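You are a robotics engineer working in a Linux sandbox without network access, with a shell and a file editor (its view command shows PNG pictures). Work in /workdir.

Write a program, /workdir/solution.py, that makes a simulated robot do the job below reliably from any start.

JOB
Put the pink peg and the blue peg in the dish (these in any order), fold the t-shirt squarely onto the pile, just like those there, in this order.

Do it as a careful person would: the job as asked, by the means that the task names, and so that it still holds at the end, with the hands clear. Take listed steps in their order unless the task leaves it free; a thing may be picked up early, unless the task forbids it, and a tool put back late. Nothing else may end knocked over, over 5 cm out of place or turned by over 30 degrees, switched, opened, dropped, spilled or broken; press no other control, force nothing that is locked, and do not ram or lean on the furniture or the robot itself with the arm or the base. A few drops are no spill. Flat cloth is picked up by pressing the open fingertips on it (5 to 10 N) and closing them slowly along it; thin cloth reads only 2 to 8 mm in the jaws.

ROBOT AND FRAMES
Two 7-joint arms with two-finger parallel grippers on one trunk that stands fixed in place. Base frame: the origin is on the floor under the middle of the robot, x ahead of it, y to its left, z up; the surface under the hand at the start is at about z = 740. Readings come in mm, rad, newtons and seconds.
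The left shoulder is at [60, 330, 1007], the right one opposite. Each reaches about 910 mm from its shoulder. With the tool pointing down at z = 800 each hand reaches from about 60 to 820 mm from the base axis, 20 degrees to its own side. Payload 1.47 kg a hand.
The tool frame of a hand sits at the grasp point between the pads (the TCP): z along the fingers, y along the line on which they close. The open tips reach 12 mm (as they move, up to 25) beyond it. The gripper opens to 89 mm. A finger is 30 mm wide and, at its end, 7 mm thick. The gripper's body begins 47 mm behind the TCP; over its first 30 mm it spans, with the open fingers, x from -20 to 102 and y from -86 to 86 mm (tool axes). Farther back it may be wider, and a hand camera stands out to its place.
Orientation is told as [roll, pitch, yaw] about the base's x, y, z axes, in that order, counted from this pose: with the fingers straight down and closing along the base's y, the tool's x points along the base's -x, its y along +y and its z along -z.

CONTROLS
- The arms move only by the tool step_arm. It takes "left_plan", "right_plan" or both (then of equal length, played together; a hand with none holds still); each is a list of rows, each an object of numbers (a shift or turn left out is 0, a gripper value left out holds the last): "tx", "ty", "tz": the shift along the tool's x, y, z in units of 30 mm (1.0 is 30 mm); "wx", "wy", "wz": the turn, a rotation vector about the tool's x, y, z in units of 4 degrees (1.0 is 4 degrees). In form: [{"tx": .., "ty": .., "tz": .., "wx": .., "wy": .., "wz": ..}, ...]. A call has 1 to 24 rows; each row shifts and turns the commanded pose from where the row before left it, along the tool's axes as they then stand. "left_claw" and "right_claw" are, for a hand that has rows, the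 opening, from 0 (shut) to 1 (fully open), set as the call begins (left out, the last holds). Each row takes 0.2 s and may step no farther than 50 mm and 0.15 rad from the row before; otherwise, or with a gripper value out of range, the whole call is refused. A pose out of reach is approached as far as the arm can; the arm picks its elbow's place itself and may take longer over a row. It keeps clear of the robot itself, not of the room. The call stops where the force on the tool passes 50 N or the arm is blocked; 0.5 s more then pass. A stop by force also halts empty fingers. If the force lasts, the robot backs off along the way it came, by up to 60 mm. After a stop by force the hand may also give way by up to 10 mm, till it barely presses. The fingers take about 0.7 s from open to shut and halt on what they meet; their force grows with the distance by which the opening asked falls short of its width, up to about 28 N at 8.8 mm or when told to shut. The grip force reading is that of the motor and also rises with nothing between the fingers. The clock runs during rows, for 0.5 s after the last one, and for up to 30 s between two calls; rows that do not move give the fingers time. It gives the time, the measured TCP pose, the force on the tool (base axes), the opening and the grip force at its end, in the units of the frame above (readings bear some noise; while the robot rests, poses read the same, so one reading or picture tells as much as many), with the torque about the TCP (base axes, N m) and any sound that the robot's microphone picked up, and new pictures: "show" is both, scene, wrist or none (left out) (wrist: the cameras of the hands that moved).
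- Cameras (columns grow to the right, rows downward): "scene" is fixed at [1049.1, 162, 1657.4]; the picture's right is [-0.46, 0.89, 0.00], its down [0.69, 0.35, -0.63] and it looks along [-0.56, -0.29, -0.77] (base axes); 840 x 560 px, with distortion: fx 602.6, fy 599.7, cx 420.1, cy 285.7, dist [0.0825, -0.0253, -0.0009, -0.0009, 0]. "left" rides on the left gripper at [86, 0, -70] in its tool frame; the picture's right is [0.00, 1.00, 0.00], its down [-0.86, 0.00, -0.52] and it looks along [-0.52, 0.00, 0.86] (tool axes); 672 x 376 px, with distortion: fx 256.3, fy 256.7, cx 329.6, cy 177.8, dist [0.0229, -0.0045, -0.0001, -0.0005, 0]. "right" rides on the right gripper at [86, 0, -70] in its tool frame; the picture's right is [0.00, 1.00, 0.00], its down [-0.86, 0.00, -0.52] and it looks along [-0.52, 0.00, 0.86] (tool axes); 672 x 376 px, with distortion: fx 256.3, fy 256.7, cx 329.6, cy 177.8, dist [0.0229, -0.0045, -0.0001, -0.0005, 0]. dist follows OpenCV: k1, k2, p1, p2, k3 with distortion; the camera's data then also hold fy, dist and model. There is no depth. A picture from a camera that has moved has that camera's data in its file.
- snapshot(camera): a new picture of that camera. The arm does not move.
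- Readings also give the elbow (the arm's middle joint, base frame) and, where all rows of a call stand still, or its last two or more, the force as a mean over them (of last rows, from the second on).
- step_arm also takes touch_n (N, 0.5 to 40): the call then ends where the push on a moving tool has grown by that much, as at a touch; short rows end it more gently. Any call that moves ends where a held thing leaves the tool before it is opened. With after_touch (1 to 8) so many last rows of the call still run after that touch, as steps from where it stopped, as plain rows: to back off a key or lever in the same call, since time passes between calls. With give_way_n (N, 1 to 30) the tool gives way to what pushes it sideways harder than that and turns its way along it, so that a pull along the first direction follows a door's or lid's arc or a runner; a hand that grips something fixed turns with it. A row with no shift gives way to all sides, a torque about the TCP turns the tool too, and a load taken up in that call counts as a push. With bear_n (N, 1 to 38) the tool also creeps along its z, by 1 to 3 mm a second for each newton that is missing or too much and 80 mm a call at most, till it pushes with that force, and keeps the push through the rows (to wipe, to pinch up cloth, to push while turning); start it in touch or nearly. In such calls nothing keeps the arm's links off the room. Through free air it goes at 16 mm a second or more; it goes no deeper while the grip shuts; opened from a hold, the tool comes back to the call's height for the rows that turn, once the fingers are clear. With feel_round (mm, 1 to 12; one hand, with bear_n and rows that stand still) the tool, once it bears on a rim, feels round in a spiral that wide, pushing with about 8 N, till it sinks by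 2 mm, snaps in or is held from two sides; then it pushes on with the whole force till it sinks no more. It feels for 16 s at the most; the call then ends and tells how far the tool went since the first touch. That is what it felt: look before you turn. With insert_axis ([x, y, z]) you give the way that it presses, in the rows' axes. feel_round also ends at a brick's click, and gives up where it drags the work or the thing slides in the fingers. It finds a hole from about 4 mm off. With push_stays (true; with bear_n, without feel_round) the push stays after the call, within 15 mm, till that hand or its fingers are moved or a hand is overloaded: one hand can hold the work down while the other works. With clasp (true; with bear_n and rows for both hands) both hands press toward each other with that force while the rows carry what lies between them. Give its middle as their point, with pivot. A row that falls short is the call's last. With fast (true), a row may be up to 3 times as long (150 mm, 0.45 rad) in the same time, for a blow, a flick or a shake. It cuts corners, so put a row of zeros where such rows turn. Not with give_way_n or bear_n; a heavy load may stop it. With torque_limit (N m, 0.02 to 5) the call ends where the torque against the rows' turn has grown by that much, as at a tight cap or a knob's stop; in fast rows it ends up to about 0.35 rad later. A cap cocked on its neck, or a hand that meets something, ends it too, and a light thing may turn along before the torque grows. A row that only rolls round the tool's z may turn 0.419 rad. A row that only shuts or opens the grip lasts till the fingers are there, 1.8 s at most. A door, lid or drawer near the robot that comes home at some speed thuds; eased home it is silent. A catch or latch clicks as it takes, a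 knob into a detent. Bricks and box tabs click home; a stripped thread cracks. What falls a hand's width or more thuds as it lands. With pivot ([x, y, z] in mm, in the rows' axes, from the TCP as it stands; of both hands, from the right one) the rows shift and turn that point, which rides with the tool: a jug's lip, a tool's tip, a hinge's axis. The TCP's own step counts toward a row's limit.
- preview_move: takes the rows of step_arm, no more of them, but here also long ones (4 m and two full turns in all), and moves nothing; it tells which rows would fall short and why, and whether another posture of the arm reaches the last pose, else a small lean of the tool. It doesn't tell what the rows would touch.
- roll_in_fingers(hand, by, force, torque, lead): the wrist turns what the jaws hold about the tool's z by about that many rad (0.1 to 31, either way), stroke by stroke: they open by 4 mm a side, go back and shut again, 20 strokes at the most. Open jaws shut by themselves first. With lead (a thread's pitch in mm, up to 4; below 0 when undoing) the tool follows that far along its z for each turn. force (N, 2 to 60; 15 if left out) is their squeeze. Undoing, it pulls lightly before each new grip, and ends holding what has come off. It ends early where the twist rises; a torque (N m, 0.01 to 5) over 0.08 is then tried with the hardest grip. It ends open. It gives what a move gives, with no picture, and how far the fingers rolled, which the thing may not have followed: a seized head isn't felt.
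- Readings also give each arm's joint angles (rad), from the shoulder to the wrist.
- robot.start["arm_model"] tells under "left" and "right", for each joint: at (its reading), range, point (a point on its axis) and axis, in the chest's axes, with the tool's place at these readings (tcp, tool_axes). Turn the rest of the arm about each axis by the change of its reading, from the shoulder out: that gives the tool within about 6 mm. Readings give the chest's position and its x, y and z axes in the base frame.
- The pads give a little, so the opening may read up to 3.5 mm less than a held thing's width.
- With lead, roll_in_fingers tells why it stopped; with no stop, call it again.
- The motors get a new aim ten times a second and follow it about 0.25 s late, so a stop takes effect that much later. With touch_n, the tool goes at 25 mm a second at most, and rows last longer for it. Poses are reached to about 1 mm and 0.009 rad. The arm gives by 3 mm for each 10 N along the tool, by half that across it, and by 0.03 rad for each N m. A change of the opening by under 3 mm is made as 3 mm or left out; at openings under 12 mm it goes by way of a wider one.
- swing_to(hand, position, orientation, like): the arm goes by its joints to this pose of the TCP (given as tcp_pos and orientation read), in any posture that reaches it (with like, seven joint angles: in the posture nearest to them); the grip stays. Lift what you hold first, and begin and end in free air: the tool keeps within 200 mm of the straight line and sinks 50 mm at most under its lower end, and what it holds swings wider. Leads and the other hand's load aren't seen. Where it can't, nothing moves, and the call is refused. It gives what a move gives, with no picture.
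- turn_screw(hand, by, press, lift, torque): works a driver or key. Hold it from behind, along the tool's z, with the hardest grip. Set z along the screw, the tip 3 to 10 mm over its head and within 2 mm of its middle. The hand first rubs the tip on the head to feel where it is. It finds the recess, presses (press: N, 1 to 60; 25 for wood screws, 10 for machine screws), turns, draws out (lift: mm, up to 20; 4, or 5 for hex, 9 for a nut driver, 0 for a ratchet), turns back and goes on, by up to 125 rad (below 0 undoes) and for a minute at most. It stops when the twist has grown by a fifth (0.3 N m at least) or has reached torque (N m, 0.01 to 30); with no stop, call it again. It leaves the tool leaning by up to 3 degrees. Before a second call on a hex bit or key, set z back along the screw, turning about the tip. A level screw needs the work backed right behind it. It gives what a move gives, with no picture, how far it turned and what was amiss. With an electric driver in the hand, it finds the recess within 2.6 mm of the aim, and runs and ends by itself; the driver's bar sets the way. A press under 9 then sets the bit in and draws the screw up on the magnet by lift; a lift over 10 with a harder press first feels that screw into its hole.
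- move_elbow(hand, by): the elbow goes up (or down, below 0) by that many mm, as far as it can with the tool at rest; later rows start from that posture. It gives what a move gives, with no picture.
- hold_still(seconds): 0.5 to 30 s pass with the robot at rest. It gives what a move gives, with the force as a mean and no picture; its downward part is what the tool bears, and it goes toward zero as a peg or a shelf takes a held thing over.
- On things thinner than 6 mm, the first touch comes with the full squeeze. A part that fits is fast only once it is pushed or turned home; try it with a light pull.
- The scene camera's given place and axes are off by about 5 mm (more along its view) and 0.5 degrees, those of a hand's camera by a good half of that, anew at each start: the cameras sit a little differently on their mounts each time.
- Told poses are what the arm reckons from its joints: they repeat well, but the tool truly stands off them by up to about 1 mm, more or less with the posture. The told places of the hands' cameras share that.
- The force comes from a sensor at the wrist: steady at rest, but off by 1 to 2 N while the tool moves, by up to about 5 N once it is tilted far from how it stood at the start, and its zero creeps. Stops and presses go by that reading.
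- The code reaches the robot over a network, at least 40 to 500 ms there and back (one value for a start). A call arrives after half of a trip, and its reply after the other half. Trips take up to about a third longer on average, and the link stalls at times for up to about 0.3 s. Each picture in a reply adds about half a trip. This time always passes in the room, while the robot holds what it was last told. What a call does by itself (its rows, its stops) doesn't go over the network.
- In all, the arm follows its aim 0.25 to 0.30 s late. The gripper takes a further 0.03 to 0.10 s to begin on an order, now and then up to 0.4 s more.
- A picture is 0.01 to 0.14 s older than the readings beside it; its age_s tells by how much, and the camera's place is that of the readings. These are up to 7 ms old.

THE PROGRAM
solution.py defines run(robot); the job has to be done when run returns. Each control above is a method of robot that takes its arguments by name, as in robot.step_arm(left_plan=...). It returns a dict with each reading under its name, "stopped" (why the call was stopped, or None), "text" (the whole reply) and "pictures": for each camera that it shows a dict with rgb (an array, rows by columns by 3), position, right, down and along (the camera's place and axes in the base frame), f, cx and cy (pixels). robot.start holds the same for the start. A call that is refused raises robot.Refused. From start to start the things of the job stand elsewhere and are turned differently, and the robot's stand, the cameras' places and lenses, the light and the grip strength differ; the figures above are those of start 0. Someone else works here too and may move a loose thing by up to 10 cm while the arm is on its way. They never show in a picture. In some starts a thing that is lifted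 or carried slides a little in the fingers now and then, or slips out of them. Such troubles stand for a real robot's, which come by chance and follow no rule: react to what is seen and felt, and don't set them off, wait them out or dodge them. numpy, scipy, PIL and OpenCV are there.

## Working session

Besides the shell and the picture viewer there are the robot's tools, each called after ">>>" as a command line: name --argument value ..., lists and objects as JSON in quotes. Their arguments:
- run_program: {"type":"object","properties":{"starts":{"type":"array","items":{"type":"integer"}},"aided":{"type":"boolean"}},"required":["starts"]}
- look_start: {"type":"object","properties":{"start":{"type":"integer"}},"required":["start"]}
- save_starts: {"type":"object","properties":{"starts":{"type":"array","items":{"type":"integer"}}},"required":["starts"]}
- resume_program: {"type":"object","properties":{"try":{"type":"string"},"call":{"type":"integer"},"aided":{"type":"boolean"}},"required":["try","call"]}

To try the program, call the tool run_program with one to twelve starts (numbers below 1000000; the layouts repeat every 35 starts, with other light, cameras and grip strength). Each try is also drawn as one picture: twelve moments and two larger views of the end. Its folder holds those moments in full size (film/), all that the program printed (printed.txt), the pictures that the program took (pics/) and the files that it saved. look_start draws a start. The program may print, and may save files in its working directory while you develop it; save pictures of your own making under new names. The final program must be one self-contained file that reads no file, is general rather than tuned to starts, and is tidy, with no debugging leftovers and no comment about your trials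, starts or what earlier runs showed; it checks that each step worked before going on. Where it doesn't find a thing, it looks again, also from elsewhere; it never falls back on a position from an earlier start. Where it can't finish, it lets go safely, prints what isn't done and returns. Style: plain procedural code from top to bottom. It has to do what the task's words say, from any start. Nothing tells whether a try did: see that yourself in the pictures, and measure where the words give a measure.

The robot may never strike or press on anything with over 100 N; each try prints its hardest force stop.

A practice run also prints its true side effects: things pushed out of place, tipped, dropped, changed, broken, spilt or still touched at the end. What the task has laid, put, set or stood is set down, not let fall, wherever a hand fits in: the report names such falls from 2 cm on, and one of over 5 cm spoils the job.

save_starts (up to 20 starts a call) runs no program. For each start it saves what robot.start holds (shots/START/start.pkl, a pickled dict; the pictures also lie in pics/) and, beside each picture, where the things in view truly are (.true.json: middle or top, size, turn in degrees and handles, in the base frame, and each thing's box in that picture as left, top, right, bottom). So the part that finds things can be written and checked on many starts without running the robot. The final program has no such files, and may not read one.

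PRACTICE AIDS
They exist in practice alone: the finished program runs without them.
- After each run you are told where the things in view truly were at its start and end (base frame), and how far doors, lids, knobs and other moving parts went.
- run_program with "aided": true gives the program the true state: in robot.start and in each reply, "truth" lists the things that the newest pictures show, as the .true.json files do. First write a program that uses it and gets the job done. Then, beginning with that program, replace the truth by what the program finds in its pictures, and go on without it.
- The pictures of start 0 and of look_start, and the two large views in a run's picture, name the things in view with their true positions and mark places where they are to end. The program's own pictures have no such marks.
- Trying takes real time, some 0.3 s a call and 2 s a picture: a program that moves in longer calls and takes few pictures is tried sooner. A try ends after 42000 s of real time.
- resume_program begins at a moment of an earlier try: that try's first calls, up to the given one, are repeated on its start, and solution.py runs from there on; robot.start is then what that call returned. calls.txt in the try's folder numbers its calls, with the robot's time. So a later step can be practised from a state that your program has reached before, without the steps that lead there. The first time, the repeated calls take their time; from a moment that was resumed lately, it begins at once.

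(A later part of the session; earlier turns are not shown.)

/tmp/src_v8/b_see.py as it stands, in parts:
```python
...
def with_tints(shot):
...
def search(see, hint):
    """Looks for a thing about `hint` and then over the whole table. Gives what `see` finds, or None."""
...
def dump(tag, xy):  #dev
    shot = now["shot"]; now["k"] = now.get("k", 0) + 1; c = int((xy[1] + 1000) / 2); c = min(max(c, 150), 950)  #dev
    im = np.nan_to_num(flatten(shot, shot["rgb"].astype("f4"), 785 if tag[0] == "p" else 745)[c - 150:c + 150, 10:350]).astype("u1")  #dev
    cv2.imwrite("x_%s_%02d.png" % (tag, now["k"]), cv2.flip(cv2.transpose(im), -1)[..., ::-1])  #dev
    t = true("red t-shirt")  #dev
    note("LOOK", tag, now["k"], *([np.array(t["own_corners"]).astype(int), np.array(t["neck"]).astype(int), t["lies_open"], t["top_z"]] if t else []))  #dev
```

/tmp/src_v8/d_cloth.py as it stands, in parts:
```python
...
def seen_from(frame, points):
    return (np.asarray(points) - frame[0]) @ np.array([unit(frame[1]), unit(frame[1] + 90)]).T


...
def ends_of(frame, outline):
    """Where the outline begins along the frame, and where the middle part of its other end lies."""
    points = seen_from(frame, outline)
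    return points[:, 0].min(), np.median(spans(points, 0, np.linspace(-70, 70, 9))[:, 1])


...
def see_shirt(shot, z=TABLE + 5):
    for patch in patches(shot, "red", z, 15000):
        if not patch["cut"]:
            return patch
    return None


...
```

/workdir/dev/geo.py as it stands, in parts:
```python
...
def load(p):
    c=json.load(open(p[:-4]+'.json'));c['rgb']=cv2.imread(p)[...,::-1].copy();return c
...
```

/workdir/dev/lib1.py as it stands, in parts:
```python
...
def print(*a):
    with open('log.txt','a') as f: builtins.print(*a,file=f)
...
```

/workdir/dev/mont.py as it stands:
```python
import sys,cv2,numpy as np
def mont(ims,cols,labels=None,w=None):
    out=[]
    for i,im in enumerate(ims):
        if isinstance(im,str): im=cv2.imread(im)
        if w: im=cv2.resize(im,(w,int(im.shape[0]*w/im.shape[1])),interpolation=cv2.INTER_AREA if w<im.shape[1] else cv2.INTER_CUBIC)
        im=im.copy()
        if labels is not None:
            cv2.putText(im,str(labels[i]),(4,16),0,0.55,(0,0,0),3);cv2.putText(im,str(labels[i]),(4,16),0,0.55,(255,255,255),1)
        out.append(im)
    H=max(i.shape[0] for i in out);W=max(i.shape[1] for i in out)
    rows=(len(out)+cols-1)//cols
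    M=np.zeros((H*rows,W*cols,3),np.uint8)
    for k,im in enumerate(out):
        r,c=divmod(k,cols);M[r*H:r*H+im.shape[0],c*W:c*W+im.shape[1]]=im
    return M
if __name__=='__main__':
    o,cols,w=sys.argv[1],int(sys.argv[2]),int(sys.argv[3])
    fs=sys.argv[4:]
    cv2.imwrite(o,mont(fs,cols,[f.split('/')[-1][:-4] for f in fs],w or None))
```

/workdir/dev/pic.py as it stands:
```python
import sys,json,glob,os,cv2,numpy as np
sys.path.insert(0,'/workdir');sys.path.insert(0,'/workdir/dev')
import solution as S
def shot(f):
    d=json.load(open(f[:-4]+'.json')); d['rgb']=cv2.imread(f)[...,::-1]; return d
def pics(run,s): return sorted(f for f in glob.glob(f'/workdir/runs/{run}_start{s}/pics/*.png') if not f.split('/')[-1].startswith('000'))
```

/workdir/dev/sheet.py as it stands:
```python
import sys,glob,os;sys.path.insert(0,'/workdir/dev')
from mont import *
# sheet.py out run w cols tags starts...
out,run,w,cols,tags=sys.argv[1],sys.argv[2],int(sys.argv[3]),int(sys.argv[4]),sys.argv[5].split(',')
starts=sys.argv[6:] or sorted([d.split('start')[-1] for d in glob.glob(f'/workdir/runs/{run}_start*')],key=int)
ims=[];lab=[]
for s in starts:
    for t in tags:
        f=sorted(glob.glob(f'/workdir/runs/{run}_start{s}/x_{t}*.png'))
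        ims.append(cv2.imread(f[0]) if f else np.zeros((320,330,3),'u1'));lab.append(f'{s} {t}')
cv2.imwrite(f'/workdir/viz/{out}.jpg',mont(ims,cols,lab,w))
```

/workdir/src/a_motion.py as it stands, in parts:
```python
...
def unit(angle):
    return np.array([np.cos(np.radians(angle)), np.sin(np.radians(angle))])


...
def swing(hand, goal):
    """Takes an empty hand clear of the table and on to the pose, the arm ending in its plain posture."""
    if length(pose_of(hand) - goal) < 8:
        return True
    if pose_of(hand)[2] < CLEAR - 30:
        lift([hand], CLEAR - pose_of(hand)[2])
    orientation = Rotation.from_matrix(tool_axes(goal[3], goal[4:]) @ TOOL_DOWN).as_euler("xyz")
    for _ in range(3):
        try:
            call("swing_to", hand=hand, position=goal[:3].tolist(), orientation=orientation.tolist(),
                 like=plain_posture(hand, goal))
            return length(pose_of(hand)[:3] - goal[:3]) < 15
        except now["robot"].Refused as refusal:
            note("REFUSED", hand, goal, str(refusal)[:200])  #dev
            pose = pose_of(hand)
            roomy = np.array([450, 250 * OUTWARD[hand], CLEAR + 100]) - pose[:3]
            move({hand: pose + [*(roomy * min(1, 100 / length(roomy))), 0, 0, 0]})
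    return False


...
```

View /workdir/viz/a.jpg

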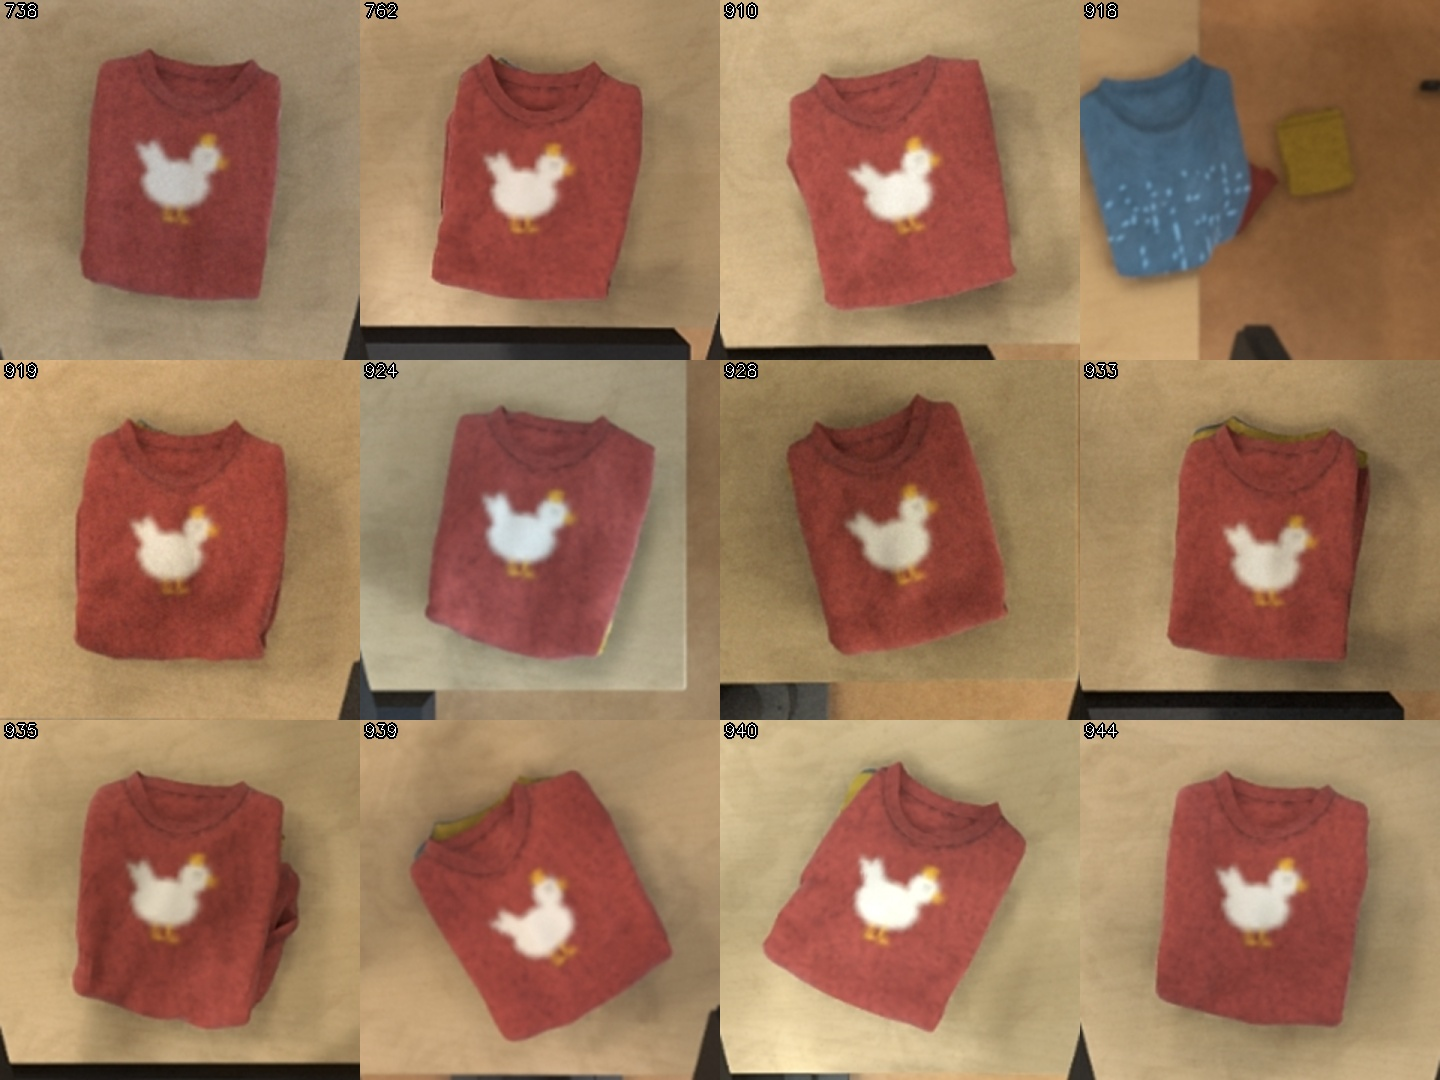

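```bash
cd /workdir; python dev/widen.py 018; for s in 738 762 910 918 919 924 928 933 935 939 940 944; do grep END runs/018_start$s/log.txt | head -2 | python -c "
import sys,re,ast
o=[]
for l in sys.stdin:
    v=re.findall(r'\[.*?\]|[-\d.]+',l); a,b,r,lf=[ast.literal_eval(x) for x in v[:4]]
    o.append('ends %4d %4d R %3d..%3d L %3d..%3d top %d'%(a[0],b[0],-max(r),-min(r),min(lf),max(lf),float(v[4])-782))
print($s,' -> '.join(o))"; done; rm -f viz/a.jpg; python dev/sheet.py a 018 250 7 flat,sider2,sider3,sidel2,sidel3,fold,pile 935 939 933 924 940
```

```text
018 738 R  85  85  85  83  74  56 ->  78  82  80  79 | L  93  93  91  88  88  90 ->  97 100  99  98 | collar   -3  -16 len 231
018 762 R  89  93  91  91  89  82 ->  99 102  97  90 | L  86  88  87  87  77  77 ->  81  86  83  84 | collar    2    6 len 229
018 910 R  95  97  95  93  87  76 ->  99  99  99  96 | L  88  91  91  87  83  87 ->  93  99  89  88 | collar    3   11 len 231
018 918 R  90  91  92  92  82  65 ->  90  94  96  96 | L  82  84  83  82  81  82 ->  78  82  83  79 | collar    4    4 len 226
018 919 R  97 101 101 100  90  80 -> 107 110 110 100 | L  81  86  85  82  78  71 ->  85  92  88  85 | collar    8    2 len 234
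018 924 R  99 102 100  97  92  84 -> 110 109 106 101 | L  84  84  83  83  76  72 ->  85  83  80  75 | collar    8   14 len 236
018 928 R  89  91  90  87  80  76 ->  84  87  86  84 | L  87  89  88  85  82  80 ->  89  91  91  90 | collar    1   -5 len 228
018 933 R  74  76  74  73  72  65 ->  88  85  80  80 | L  95  96  94  91  96  97 ->  94  93  90  92 | collar  -10   -2 len 221
018 935 R  93  95  95  93  85  79 -> 101 126 121 112 | L  87  88  84  85  93  95 ->  88  88  82  71 | collar    4   16 len 236
018 939 R  94  97  98  95  90  81 -> 109 109 104  98 | L  84  83  83  84  74  63 ->  84  84  84  86 | collar    6   10 len 227
018 940 R  96  98  95  90  81  68 ->  91  91  90  88 | L  85  91  89  82  77  78 ->  77  87  90  94 | collar    4   -5 len 230
018 944 R  94  96  93  92  84  74 ->  94  99  96  97 | L  87  92  90  87  77  71 ->  95  95  91  90 | collar    2    4 len 232
738 ends -114  119 R  89.. 93 L  88.. 91 top 36 -> ends -116  121 R  87.. 93 L  88.. 91 top 32
762 ends -125  106 R  88.. 98 L  87.. 92 top 40 -> ends -123  112 R  86.. 99 L  85.. 92 top 35
910 ends -113  119 R  86.. 89 L 100..113 top 39 -> ends -112  121 R  85.. 90 L  98..112 top 38
918 ends -113  113 R  88.. 93 L  84.. 88 top 38
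919 ends -126  109 R  96..104 L  92..101 top 41 -> ends -125  112 R  96..104 L  94..101 top 41
924 ends -113  125 R  83.. 92 L  93..106 top 41 -> ends -114  126 R  79.. 92 L  95..104 top 33
928 ends -119  109 R  89.. 93 L  84.. 87 top 41 -> ends -119  114 R  89.. 94 L  85.. 87 top 35
933 ends -122  101 R  81.. 91 L  89.. 93 top 40 -> ends -124  103 R  81.. 91 L  89.. 93 top 36
935 ends -112  125 R  93..115 L  89..107 top 36 -> ends -114  126 R  93..115 L  87..106 top 35
939 ends -115  113 R  89..102 L  94.. 96 top 37 -> ends -128   99 R  92..101 L  94.. 97 top 33
940 ends -121  111 R  90.. 94 L  77.. 93 top 40 -> ends -123  114 R  89.. 94 L  77.. 95 top 39
944 ends -114  118 R  93.. 97 L  95..101 top 39 -> ends -118  120 R  92.. 95 L  93.. 99 top 39
```

View /workdir/viz/a.jpg

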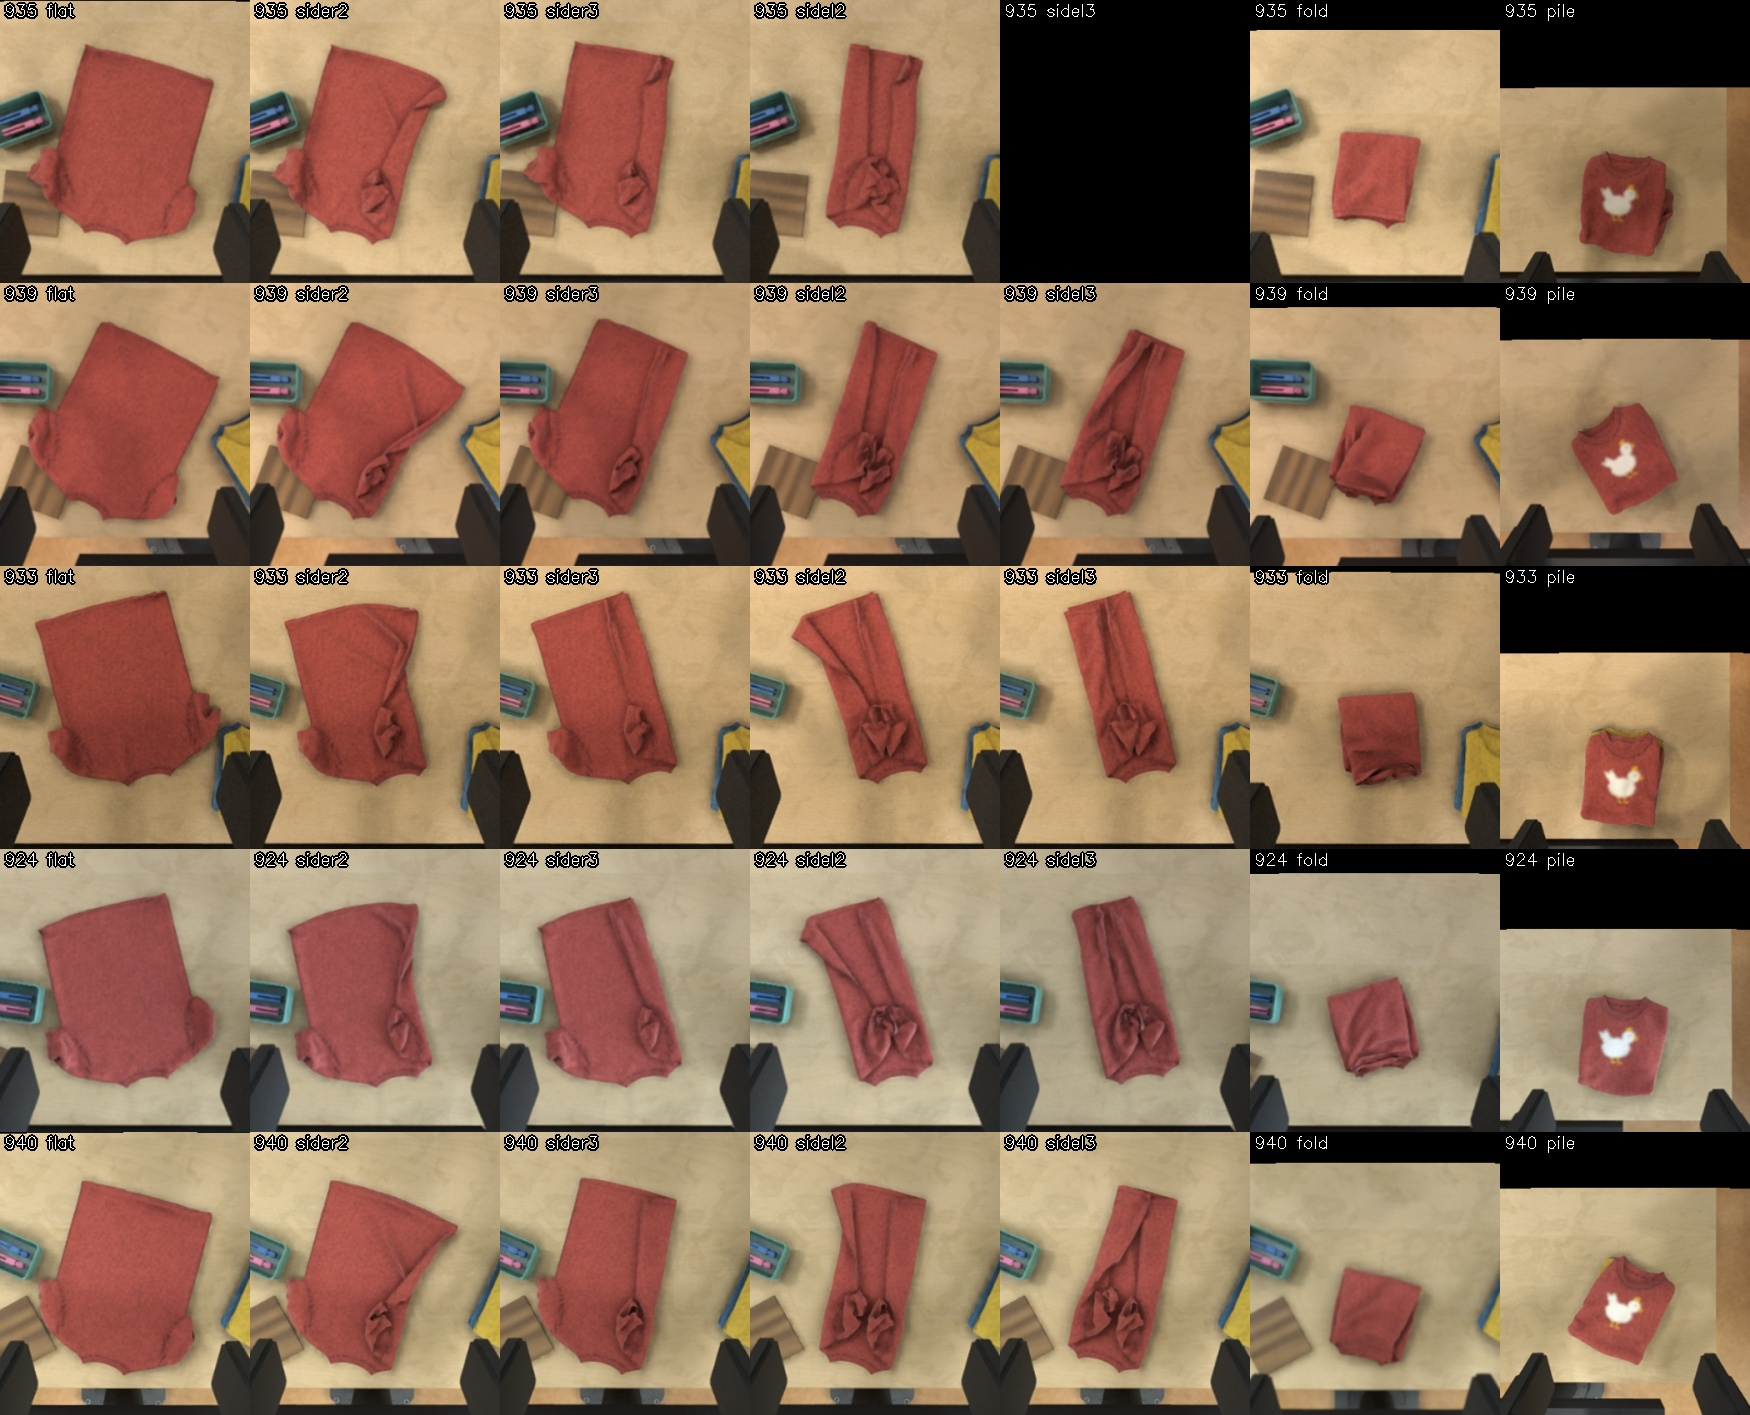

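```bash
cd /workdir && cat > dev/corner.py <<'E'
import sys,re,ast,glob,pickle;sys.path.insert(0,'/workdir/dev')
from pic import *
rows=[]
for run in sys.argv[1:]:
  for d in sorted(glob.glob(f'/workdir/runs/{run}_start*')):
    s=int(d.split('start')[-1])
    L=open(d+'/log.txt').read().split('\n'); P=pics(run,s)
    looks=[(l.split()[1],P[sum('PIC' in l for l in L[:i])-1],np.array(ast.literal_eval(re.search(r'\[\[.*?\]\]',l)[0])),i) for i,l in enumerate(L) if l.startswith('LOOK') and '[[' in l]
    pk=[l for l in L if l.startswith('PACKET')]
    if not pk: continue
    m=re.search(r'PILE (\[.*?\]) (\S+)',pk[0]); pf=(np.array(ast.literal_eval(m[1])),float(m[2]))
    pile=[x for x in looks if x[0]=='pile']
    for side,tag in ((-1,'sider'),(1,'sidel')):
        a=[x for x in looks if x[0]==tag+'2']; b=[x for x in looks if x[0]==tag+'3']
        if not a: continue
        a=a[-1]; m=re.search(r'\] (\[.*?\]) (\S+)',L[a[3]+1]); fr=(np.array(ast.literal_eval(m[1])),float(m[2]))
        o=S.see_shirt(S.with_tints(shot(a[1])))['outline']; collar,hem=S.ends_of(fr,o)
        k=0 if side>0 else 1
        rel=lambda x:(S.seen_from(fr,x[2][k][:2])-[hem,0])*[1,side]
        pts=(S.seen_from(fr,o)-[hem,0])*[1,side]; near=pts[pts[:,0]>-110]; tip=near[near[:,1].argmax()]
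        fin=side*S.seen_from(pf,pile[0][2][k][:2])[1] if pile else 0
        rows.append(dict(run=run,s=s,side=side,tip=tip,c=rel(a),z=a[2][k][2]-740,after=rel(b[-1]) if b else None,fin=fin,pic=a[1],fr=fr,hem=hem,pic3=b[-1][1] if b else None))
pickle.dump(rows,open('/tmp/corner.pkl','wb'))
rows.sort(key=lambda r:r['c'][1])
for r in rows:
    if r['c'][1]<146: print(r['run'],'%3d'%r['s'],'rl'[r['side']>0],'tip %4d %4d'%tuple(r['tip']),'corner %4d %4d z%2d'%(*r['c'],r['z']),'after','%4d %4d'%tuple(r['after']) if r['after'] is not None else '    -    ','final %d'%r['fin'])
rest=[r for r in rows if r['c'][1]>=146]
print(len(rest),'normal: tip',np.percentile([r['tip'] for r in rest],[0,10,50,90,100],axis=0).round().T,'final',np.percentile([r['fin'] for r in rest if r['run']>='016'],[0,10,50,90,100]).round())
E
python dev/corner.py 013 014 016 018
```

```text
018 935 l tip  -68   97 corner   -5   56 z 7 after     -     final 87
014   1 l tip  -26  101 corner   -1   58 z 8 after     -     final 56
016 822 l tip  -25  107 corner   -3   58 z18 after     -     final 46
014   2 l tip   -4  103 corner    0   59 z 9 after     -     final 118
013   5 l tip   -8  112 corner   -4   64 z16 after   12   20 final 20
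016 762 r tip    1  106 corner   -4   68 z12 after     -     final 69
013   8 l tip  -10  116 corner   -9   72 z 9 after  -21  -18 final 90
014  13 l tip  -15  112 corner   -1   76 z12 after     -     final 96
018 944 l tip  -24  118 corner   -6   79 z19 after  -10   24 final 69
018 939 l tip  -15  114 corner    4   86 z 7 after   -6   15 final 72
014  13 r tip   -7  123 corner    0   90 z14 after  -13   22 final 107
014   4 l tip    0  121 corner    0   96 z13 after  -13    0 final 120
014  16 r tip   -4  120 corner    0   96 z17 after  -10   29 final 101
014  14 l tip  -57  120 corner  -57  121 z 3 after   -8   15 final 51
016 710 r tip  -36  124 corner  -35  122 z21 after  -15   14 final 49
013  29 r tip  -17  139 corner  -15  126 z19 after  -27  -34 final 35
014  33 r tip  -40  124 corner  -47  130 z 2 after  -29   52 final 118
018 935 r tip  -53  137 corner  -64  137 z 4 after  -28   42 final 111
016 738 l tip  -60  133 corner  -61  138 z 5 after  -16   19 final 16
018 928 l tip  -43  139 corner  -44  138 z 3 after  -12   14 final -1
013  31 l tip  -42  142 corner  -43  139 z10 after  -28  -16 final 75
018 762 r tip  -44  143 corner  -51  140 z 3 after  -20   33 final 61
018 918 l tip  -48  137 corner  -48  142 z 4 after  -19   21 final 16
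014  33 l tip  -48  145 corner  -40  142 z 2 after  -10    4 final 32
013   3 l tip  -56  137 corner  -56  143 z 3 after  -27    3 final 35
014   9 l tip  -45  138 corner  -49  143 z 2 after  -22   18 final 48
018 924 l tip  -47  136 corner  -53  143 z10 after  -19   16 final 44
016 798 l tip  -41  139 corner  -37  144 z 2 after  -10    8 final 38
018 762 l tip  -43  140 corner  -44  145 z 8 after  -25   14 final 47
016 701 l tip  -48  141 corner  -44  145 z 2 after  -12   11 final 30
018 919 l tip  -31  142 corner  -33  145 z10 after  -21   11 final 39
013  26 l tip  -32  149 corner  -30  145 z10 after  -28   -3 final 56
014  16 l tip  -45  144 corner  -46  145 z 3 after  -10   -2 final 43
61 normal: tip [[-64. -51. -43. -34. -25.]
 [142. 145. 153. 159. 161.]] final [ 4. 20. 34. 64. 90.]
```

```bash
cd /workdir && ls runs/015_start422/ | grep x_ | tr '\n' ' '; diff <(sed -n '/^def fold_side/,/^def turn_hem/p' runs/015_start422/solution.py) /dev/null | cut -c1-150 | head -50; rm -f viz/a.jpg; python dev/sheet.py a 015 260 7 flat,sider3,sider2,sidel3,sidel2,fold,pile 422 453 446 440 436
```

```text
x_F_03.png x_drag_02.png x_flat_04.png x_fold_11.png x_heap_01.png x_held_06.png x_held_09.png x_pile_12.png x_sidel2_08.png x_sidel3_10.png x_sider2_05.png x_sider3_07.png 1,37d0
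< def fold_side(frame, outline, side, things):
<     """Folds a side onto the back, the hem's corner and then the sleeve. Gives the new frame and outline, or None."""
<     collar, hem = ends_of(frame, outline)
<     by_sleeve, by_hem = np.arange(collar + 80, collar + 165, 4), np.arange(hem - 90, hem - 8, 4)
<     stations, misses = np.linspace(-30, 180, 15), 0
<     tip = side_grip(frame, outline, side, by_sleeve, 8, things)
<     for _ in range(5):
<         inset, opening = (8, 24) if misses == 0 else (12, 36)
<         sleeve_out, hem_out = side_edge(frame, outline, side, by_sleeve).max() > 125, side_edge(frame, outline, side, by_hem).max() > 117
<         if V() == 0 and side_edge(frame, outline, side, by_hem[-8:]).max() > 117:
<             grip = side_grip(frame, outline, side, by_hem[-7:], inset, things)
<             done = fold_in(frame, side, grip, (hem - 24, 2 * 79 - grip[1]), opening, 11)
<             now["tag"] = "side" + "rl"[side > 0] + "2"  #dev
<         elif sleeve_out:
<             grip = side_grip(frame, outline, side, by_sleeve, inset, things)
<             goal = (tip[0], 2 * (CREASE + 8 - 3 * side) - max(grip[1], tip[1]) + opening / 2) if V() == 0 else (
<                 grip[0] + 25, 2 * (CREASE + 8 - 3 * side) - grip[1] + opening / 2)
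<             done = fold_in(frame, side, grip, goal, opening, 20, CREASE)
<             now["tag"] = "side" + "rl"[side > 0] + "32"[V()]  #dev
<         elif hem_out:
<             grip = side_grip(frame, outline, side, by_hem, inset + 4, things)
<             goal = hem - 22, 2 * (HEM_CREASE - 6 * side) - grip[1] + opening / 2
<             done = fold_in(frame, side, grip, goal, opening + 10, 11)
<             now["tag"] = "side" + "rl"[side > 0] + "3"  #dev
<         else:
<             return frame, outline
<         misses = 0 if done else misses + 1
<         before, outline = outline, find_shirt(frame[0])
<         if outline is None:
<             break
<         moved = side_edge(frame, outline, -side, stations) - side_edge(frame, before, -side, stations)
<         frame = shifted(frame, stations, -side * moved)
<         note("SIDE", side, now["tag"][-1], done, grip, frame[0], frame[1], *[side_edge(frame, outline, s, np.linspace(-180, 180, 7)).astype(int) for
<     return None
< 
< 
< def turn_hem_over(frame, outline, inset):
```

View /workdir/viz/a.jpg

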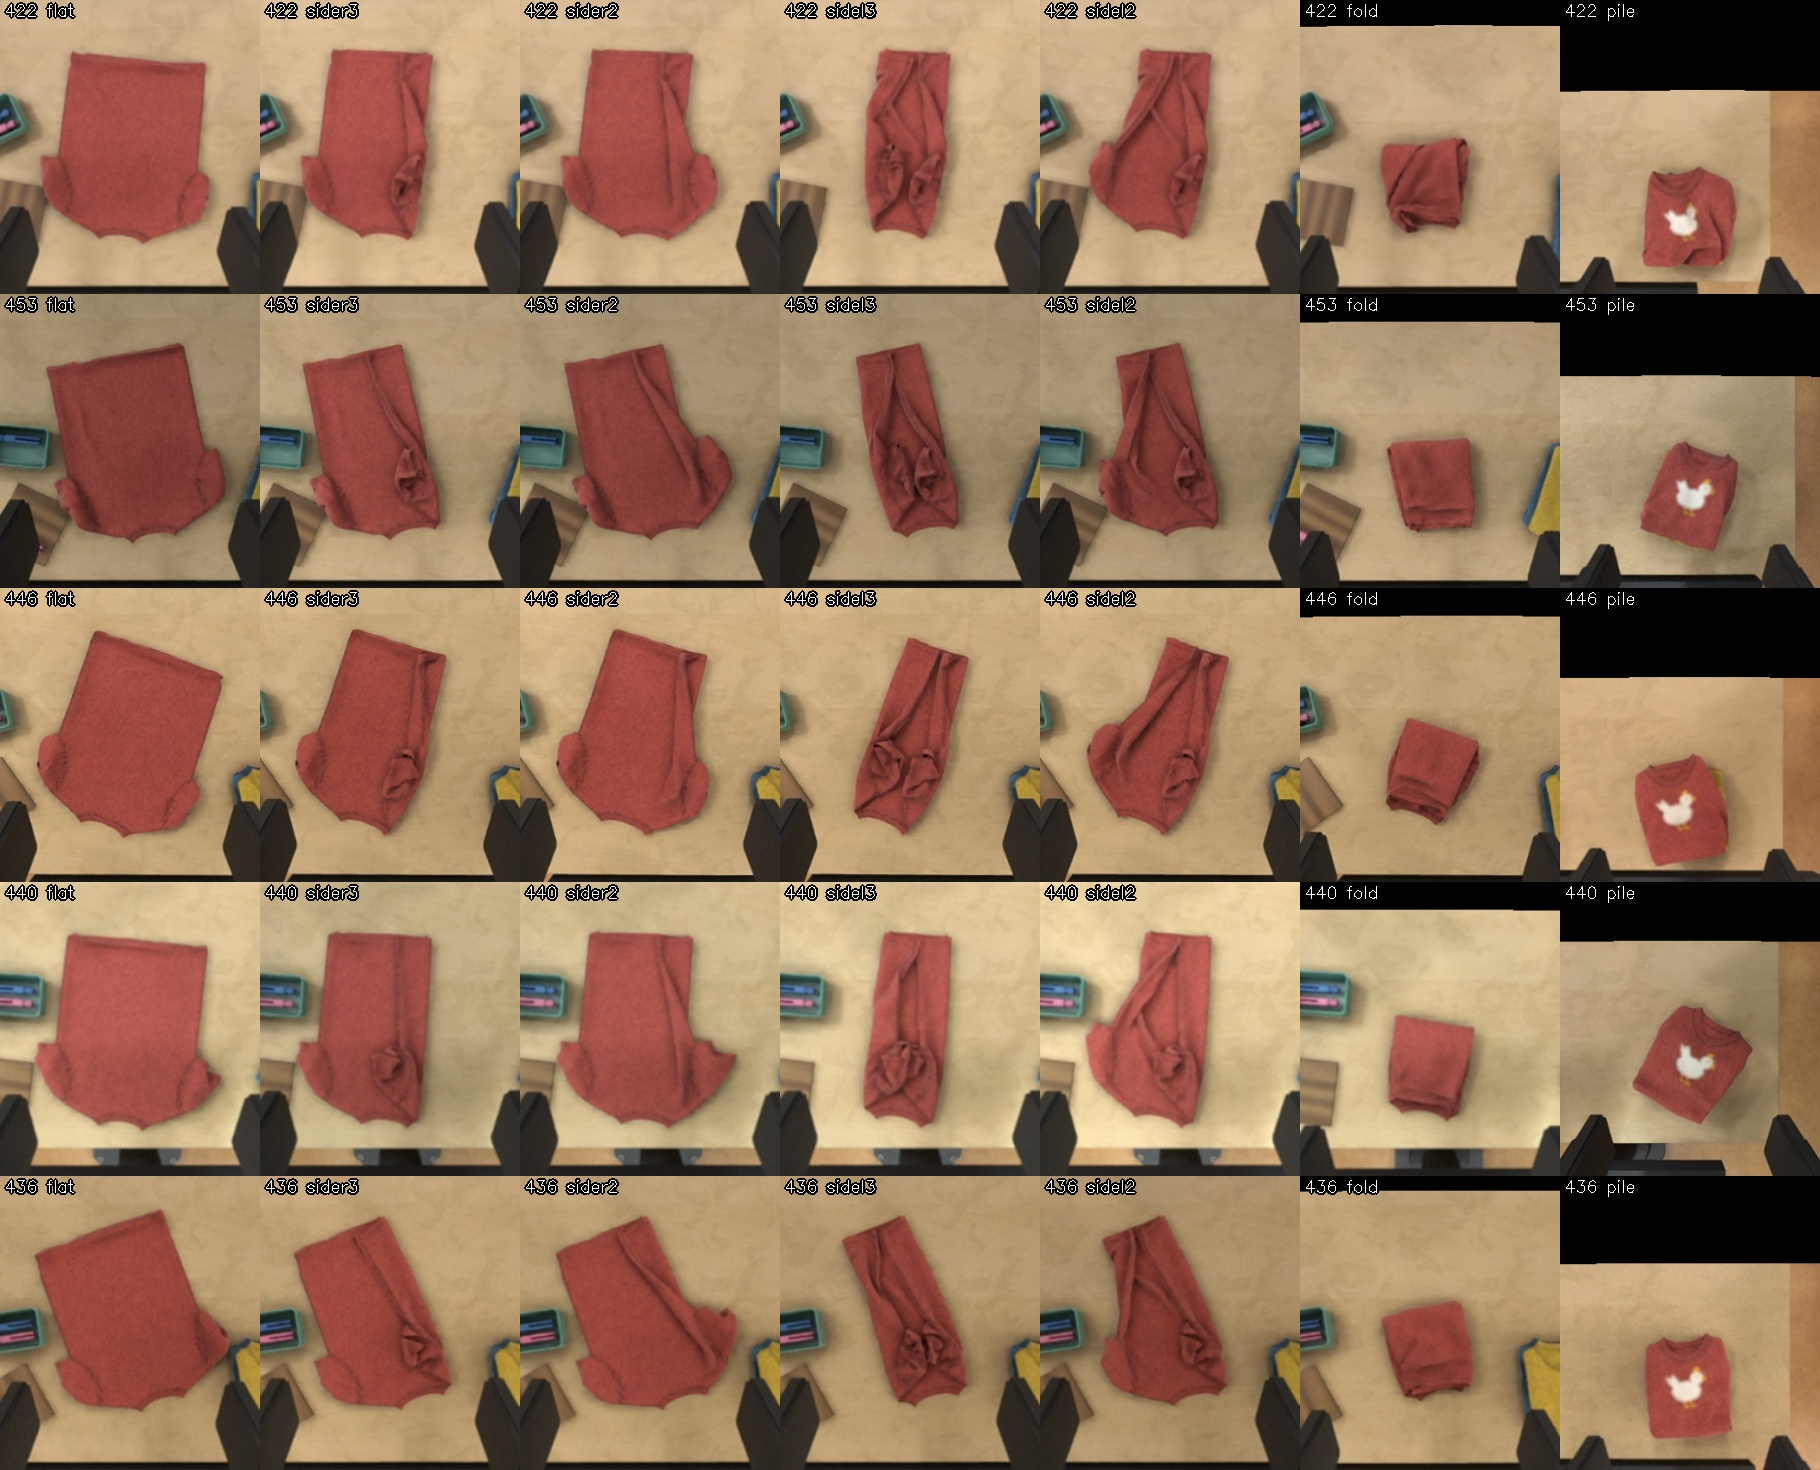

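```bash
cd /workdir && cat > dev/cornerv.py <<'E'
import sys,pickle;sys.path.insert(0,'/workdir/dev')
from pic import *
from mont import *
rows=pickle.load(open('/tmp/corner.pkl','rb'))
def crop(r,p):
    sh=shot(p); 
    al,ac=np.meshgrid(np.arange(20,-330,-1.0),np.arange(-40,180,1.0),indexing='ij')
    P=r['fr'][0]+(al+r['hem'])[...,None]*S.unit(r['fr'][1])+(ac*r['side'])[...,None]*S.unit(r['fr'][1]+90)
    X=np.dstack([P,np.full(al.shape,752.)]).reshape(-1,3)-sh['position']
    R=np.array([sh['right'],sh['down'],sh['along']]); X=X@R.T
    uv=cv2.projectPoints(X,np.zeros(3),np.zeros(3),np.array([[sh['f'],0,sh['cx']],[0,sh.get('fy',sh['f']),sh['cy']],[0,0,1]]),np.array(sh['dist'],float))[0].reshape(*al.shape,2).astype('f4')
    im=cv2.remap(sh['rgb'][...,::-1].copy(),uv[...,0],uv[...,1],cv2.INTER_CUBIC)
    return np.clip((im.astype(float)-40)*1.5,0,255).astype('u1')
out=[]
for key in sys.argv[1:]:
    run,s,sd=key.split('_'); r=[r for r in rows if r['run']==run and r['s']==int(s) and 'rl'[r['side']>0]==sd][0]
    a=crop(r,r['pic']); cv2.circle(a,(int(r['c'][1]+40),int(20-r['c'][0])),3,(255,255,0),-1)
    b=crop(r,r['pic3']) if r['pic3'] else a*0
    if r['pic3']: cv2.circle(b,(int(r['after'][1]+40),int(20-r['after'][0])),3,(255,255,0),-1)
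    cv2.putText(a,key+' f%d'%r['fin'],(2,340),0,0.5,(255,255,255),1); out.append(np.hstack([a,b]))
while len(out)%4: out.append(out[0]*0)
cv2.imwrite('/workdir/viz/a.jpg',np.vstack([np.hstack(out[i:i+4]) for i in range(0,len(out),4)]))
E
rm -f viz/a.jpg; python dev/cornerv.py 018_935_r 014_33_r 018_762_r 018_919_r 016_722_r 016_701_r 018_928_r 018_910_l 018_944_l 018_939_l 016_710_r 014_16_r; python - <<'E'
import pickle
R=pickle.load(open('/tmp/corner.pkl','rb'))
for r in R:
    if r['run']>='016' and r['c'][1]>=146 and r['fin']>55: print(r['run'],r['s'],r['side'],r['tip'].round(),r['c'].round(),r['after'].round(),round(r['fin']))
E
```

```text
016 762 1 [-49. 146.] [-47. 148.] [-15.  -0.] 70
016 826 1 [-51. 142.] [-53. 147.] [-21.  15.] 65
018 910 1 [-35. 147.] [-37. 157.] [-17.  13.] 85
018 919 -1 [-38. 154.] [-32. 159.] [-21.  24.] 90
```

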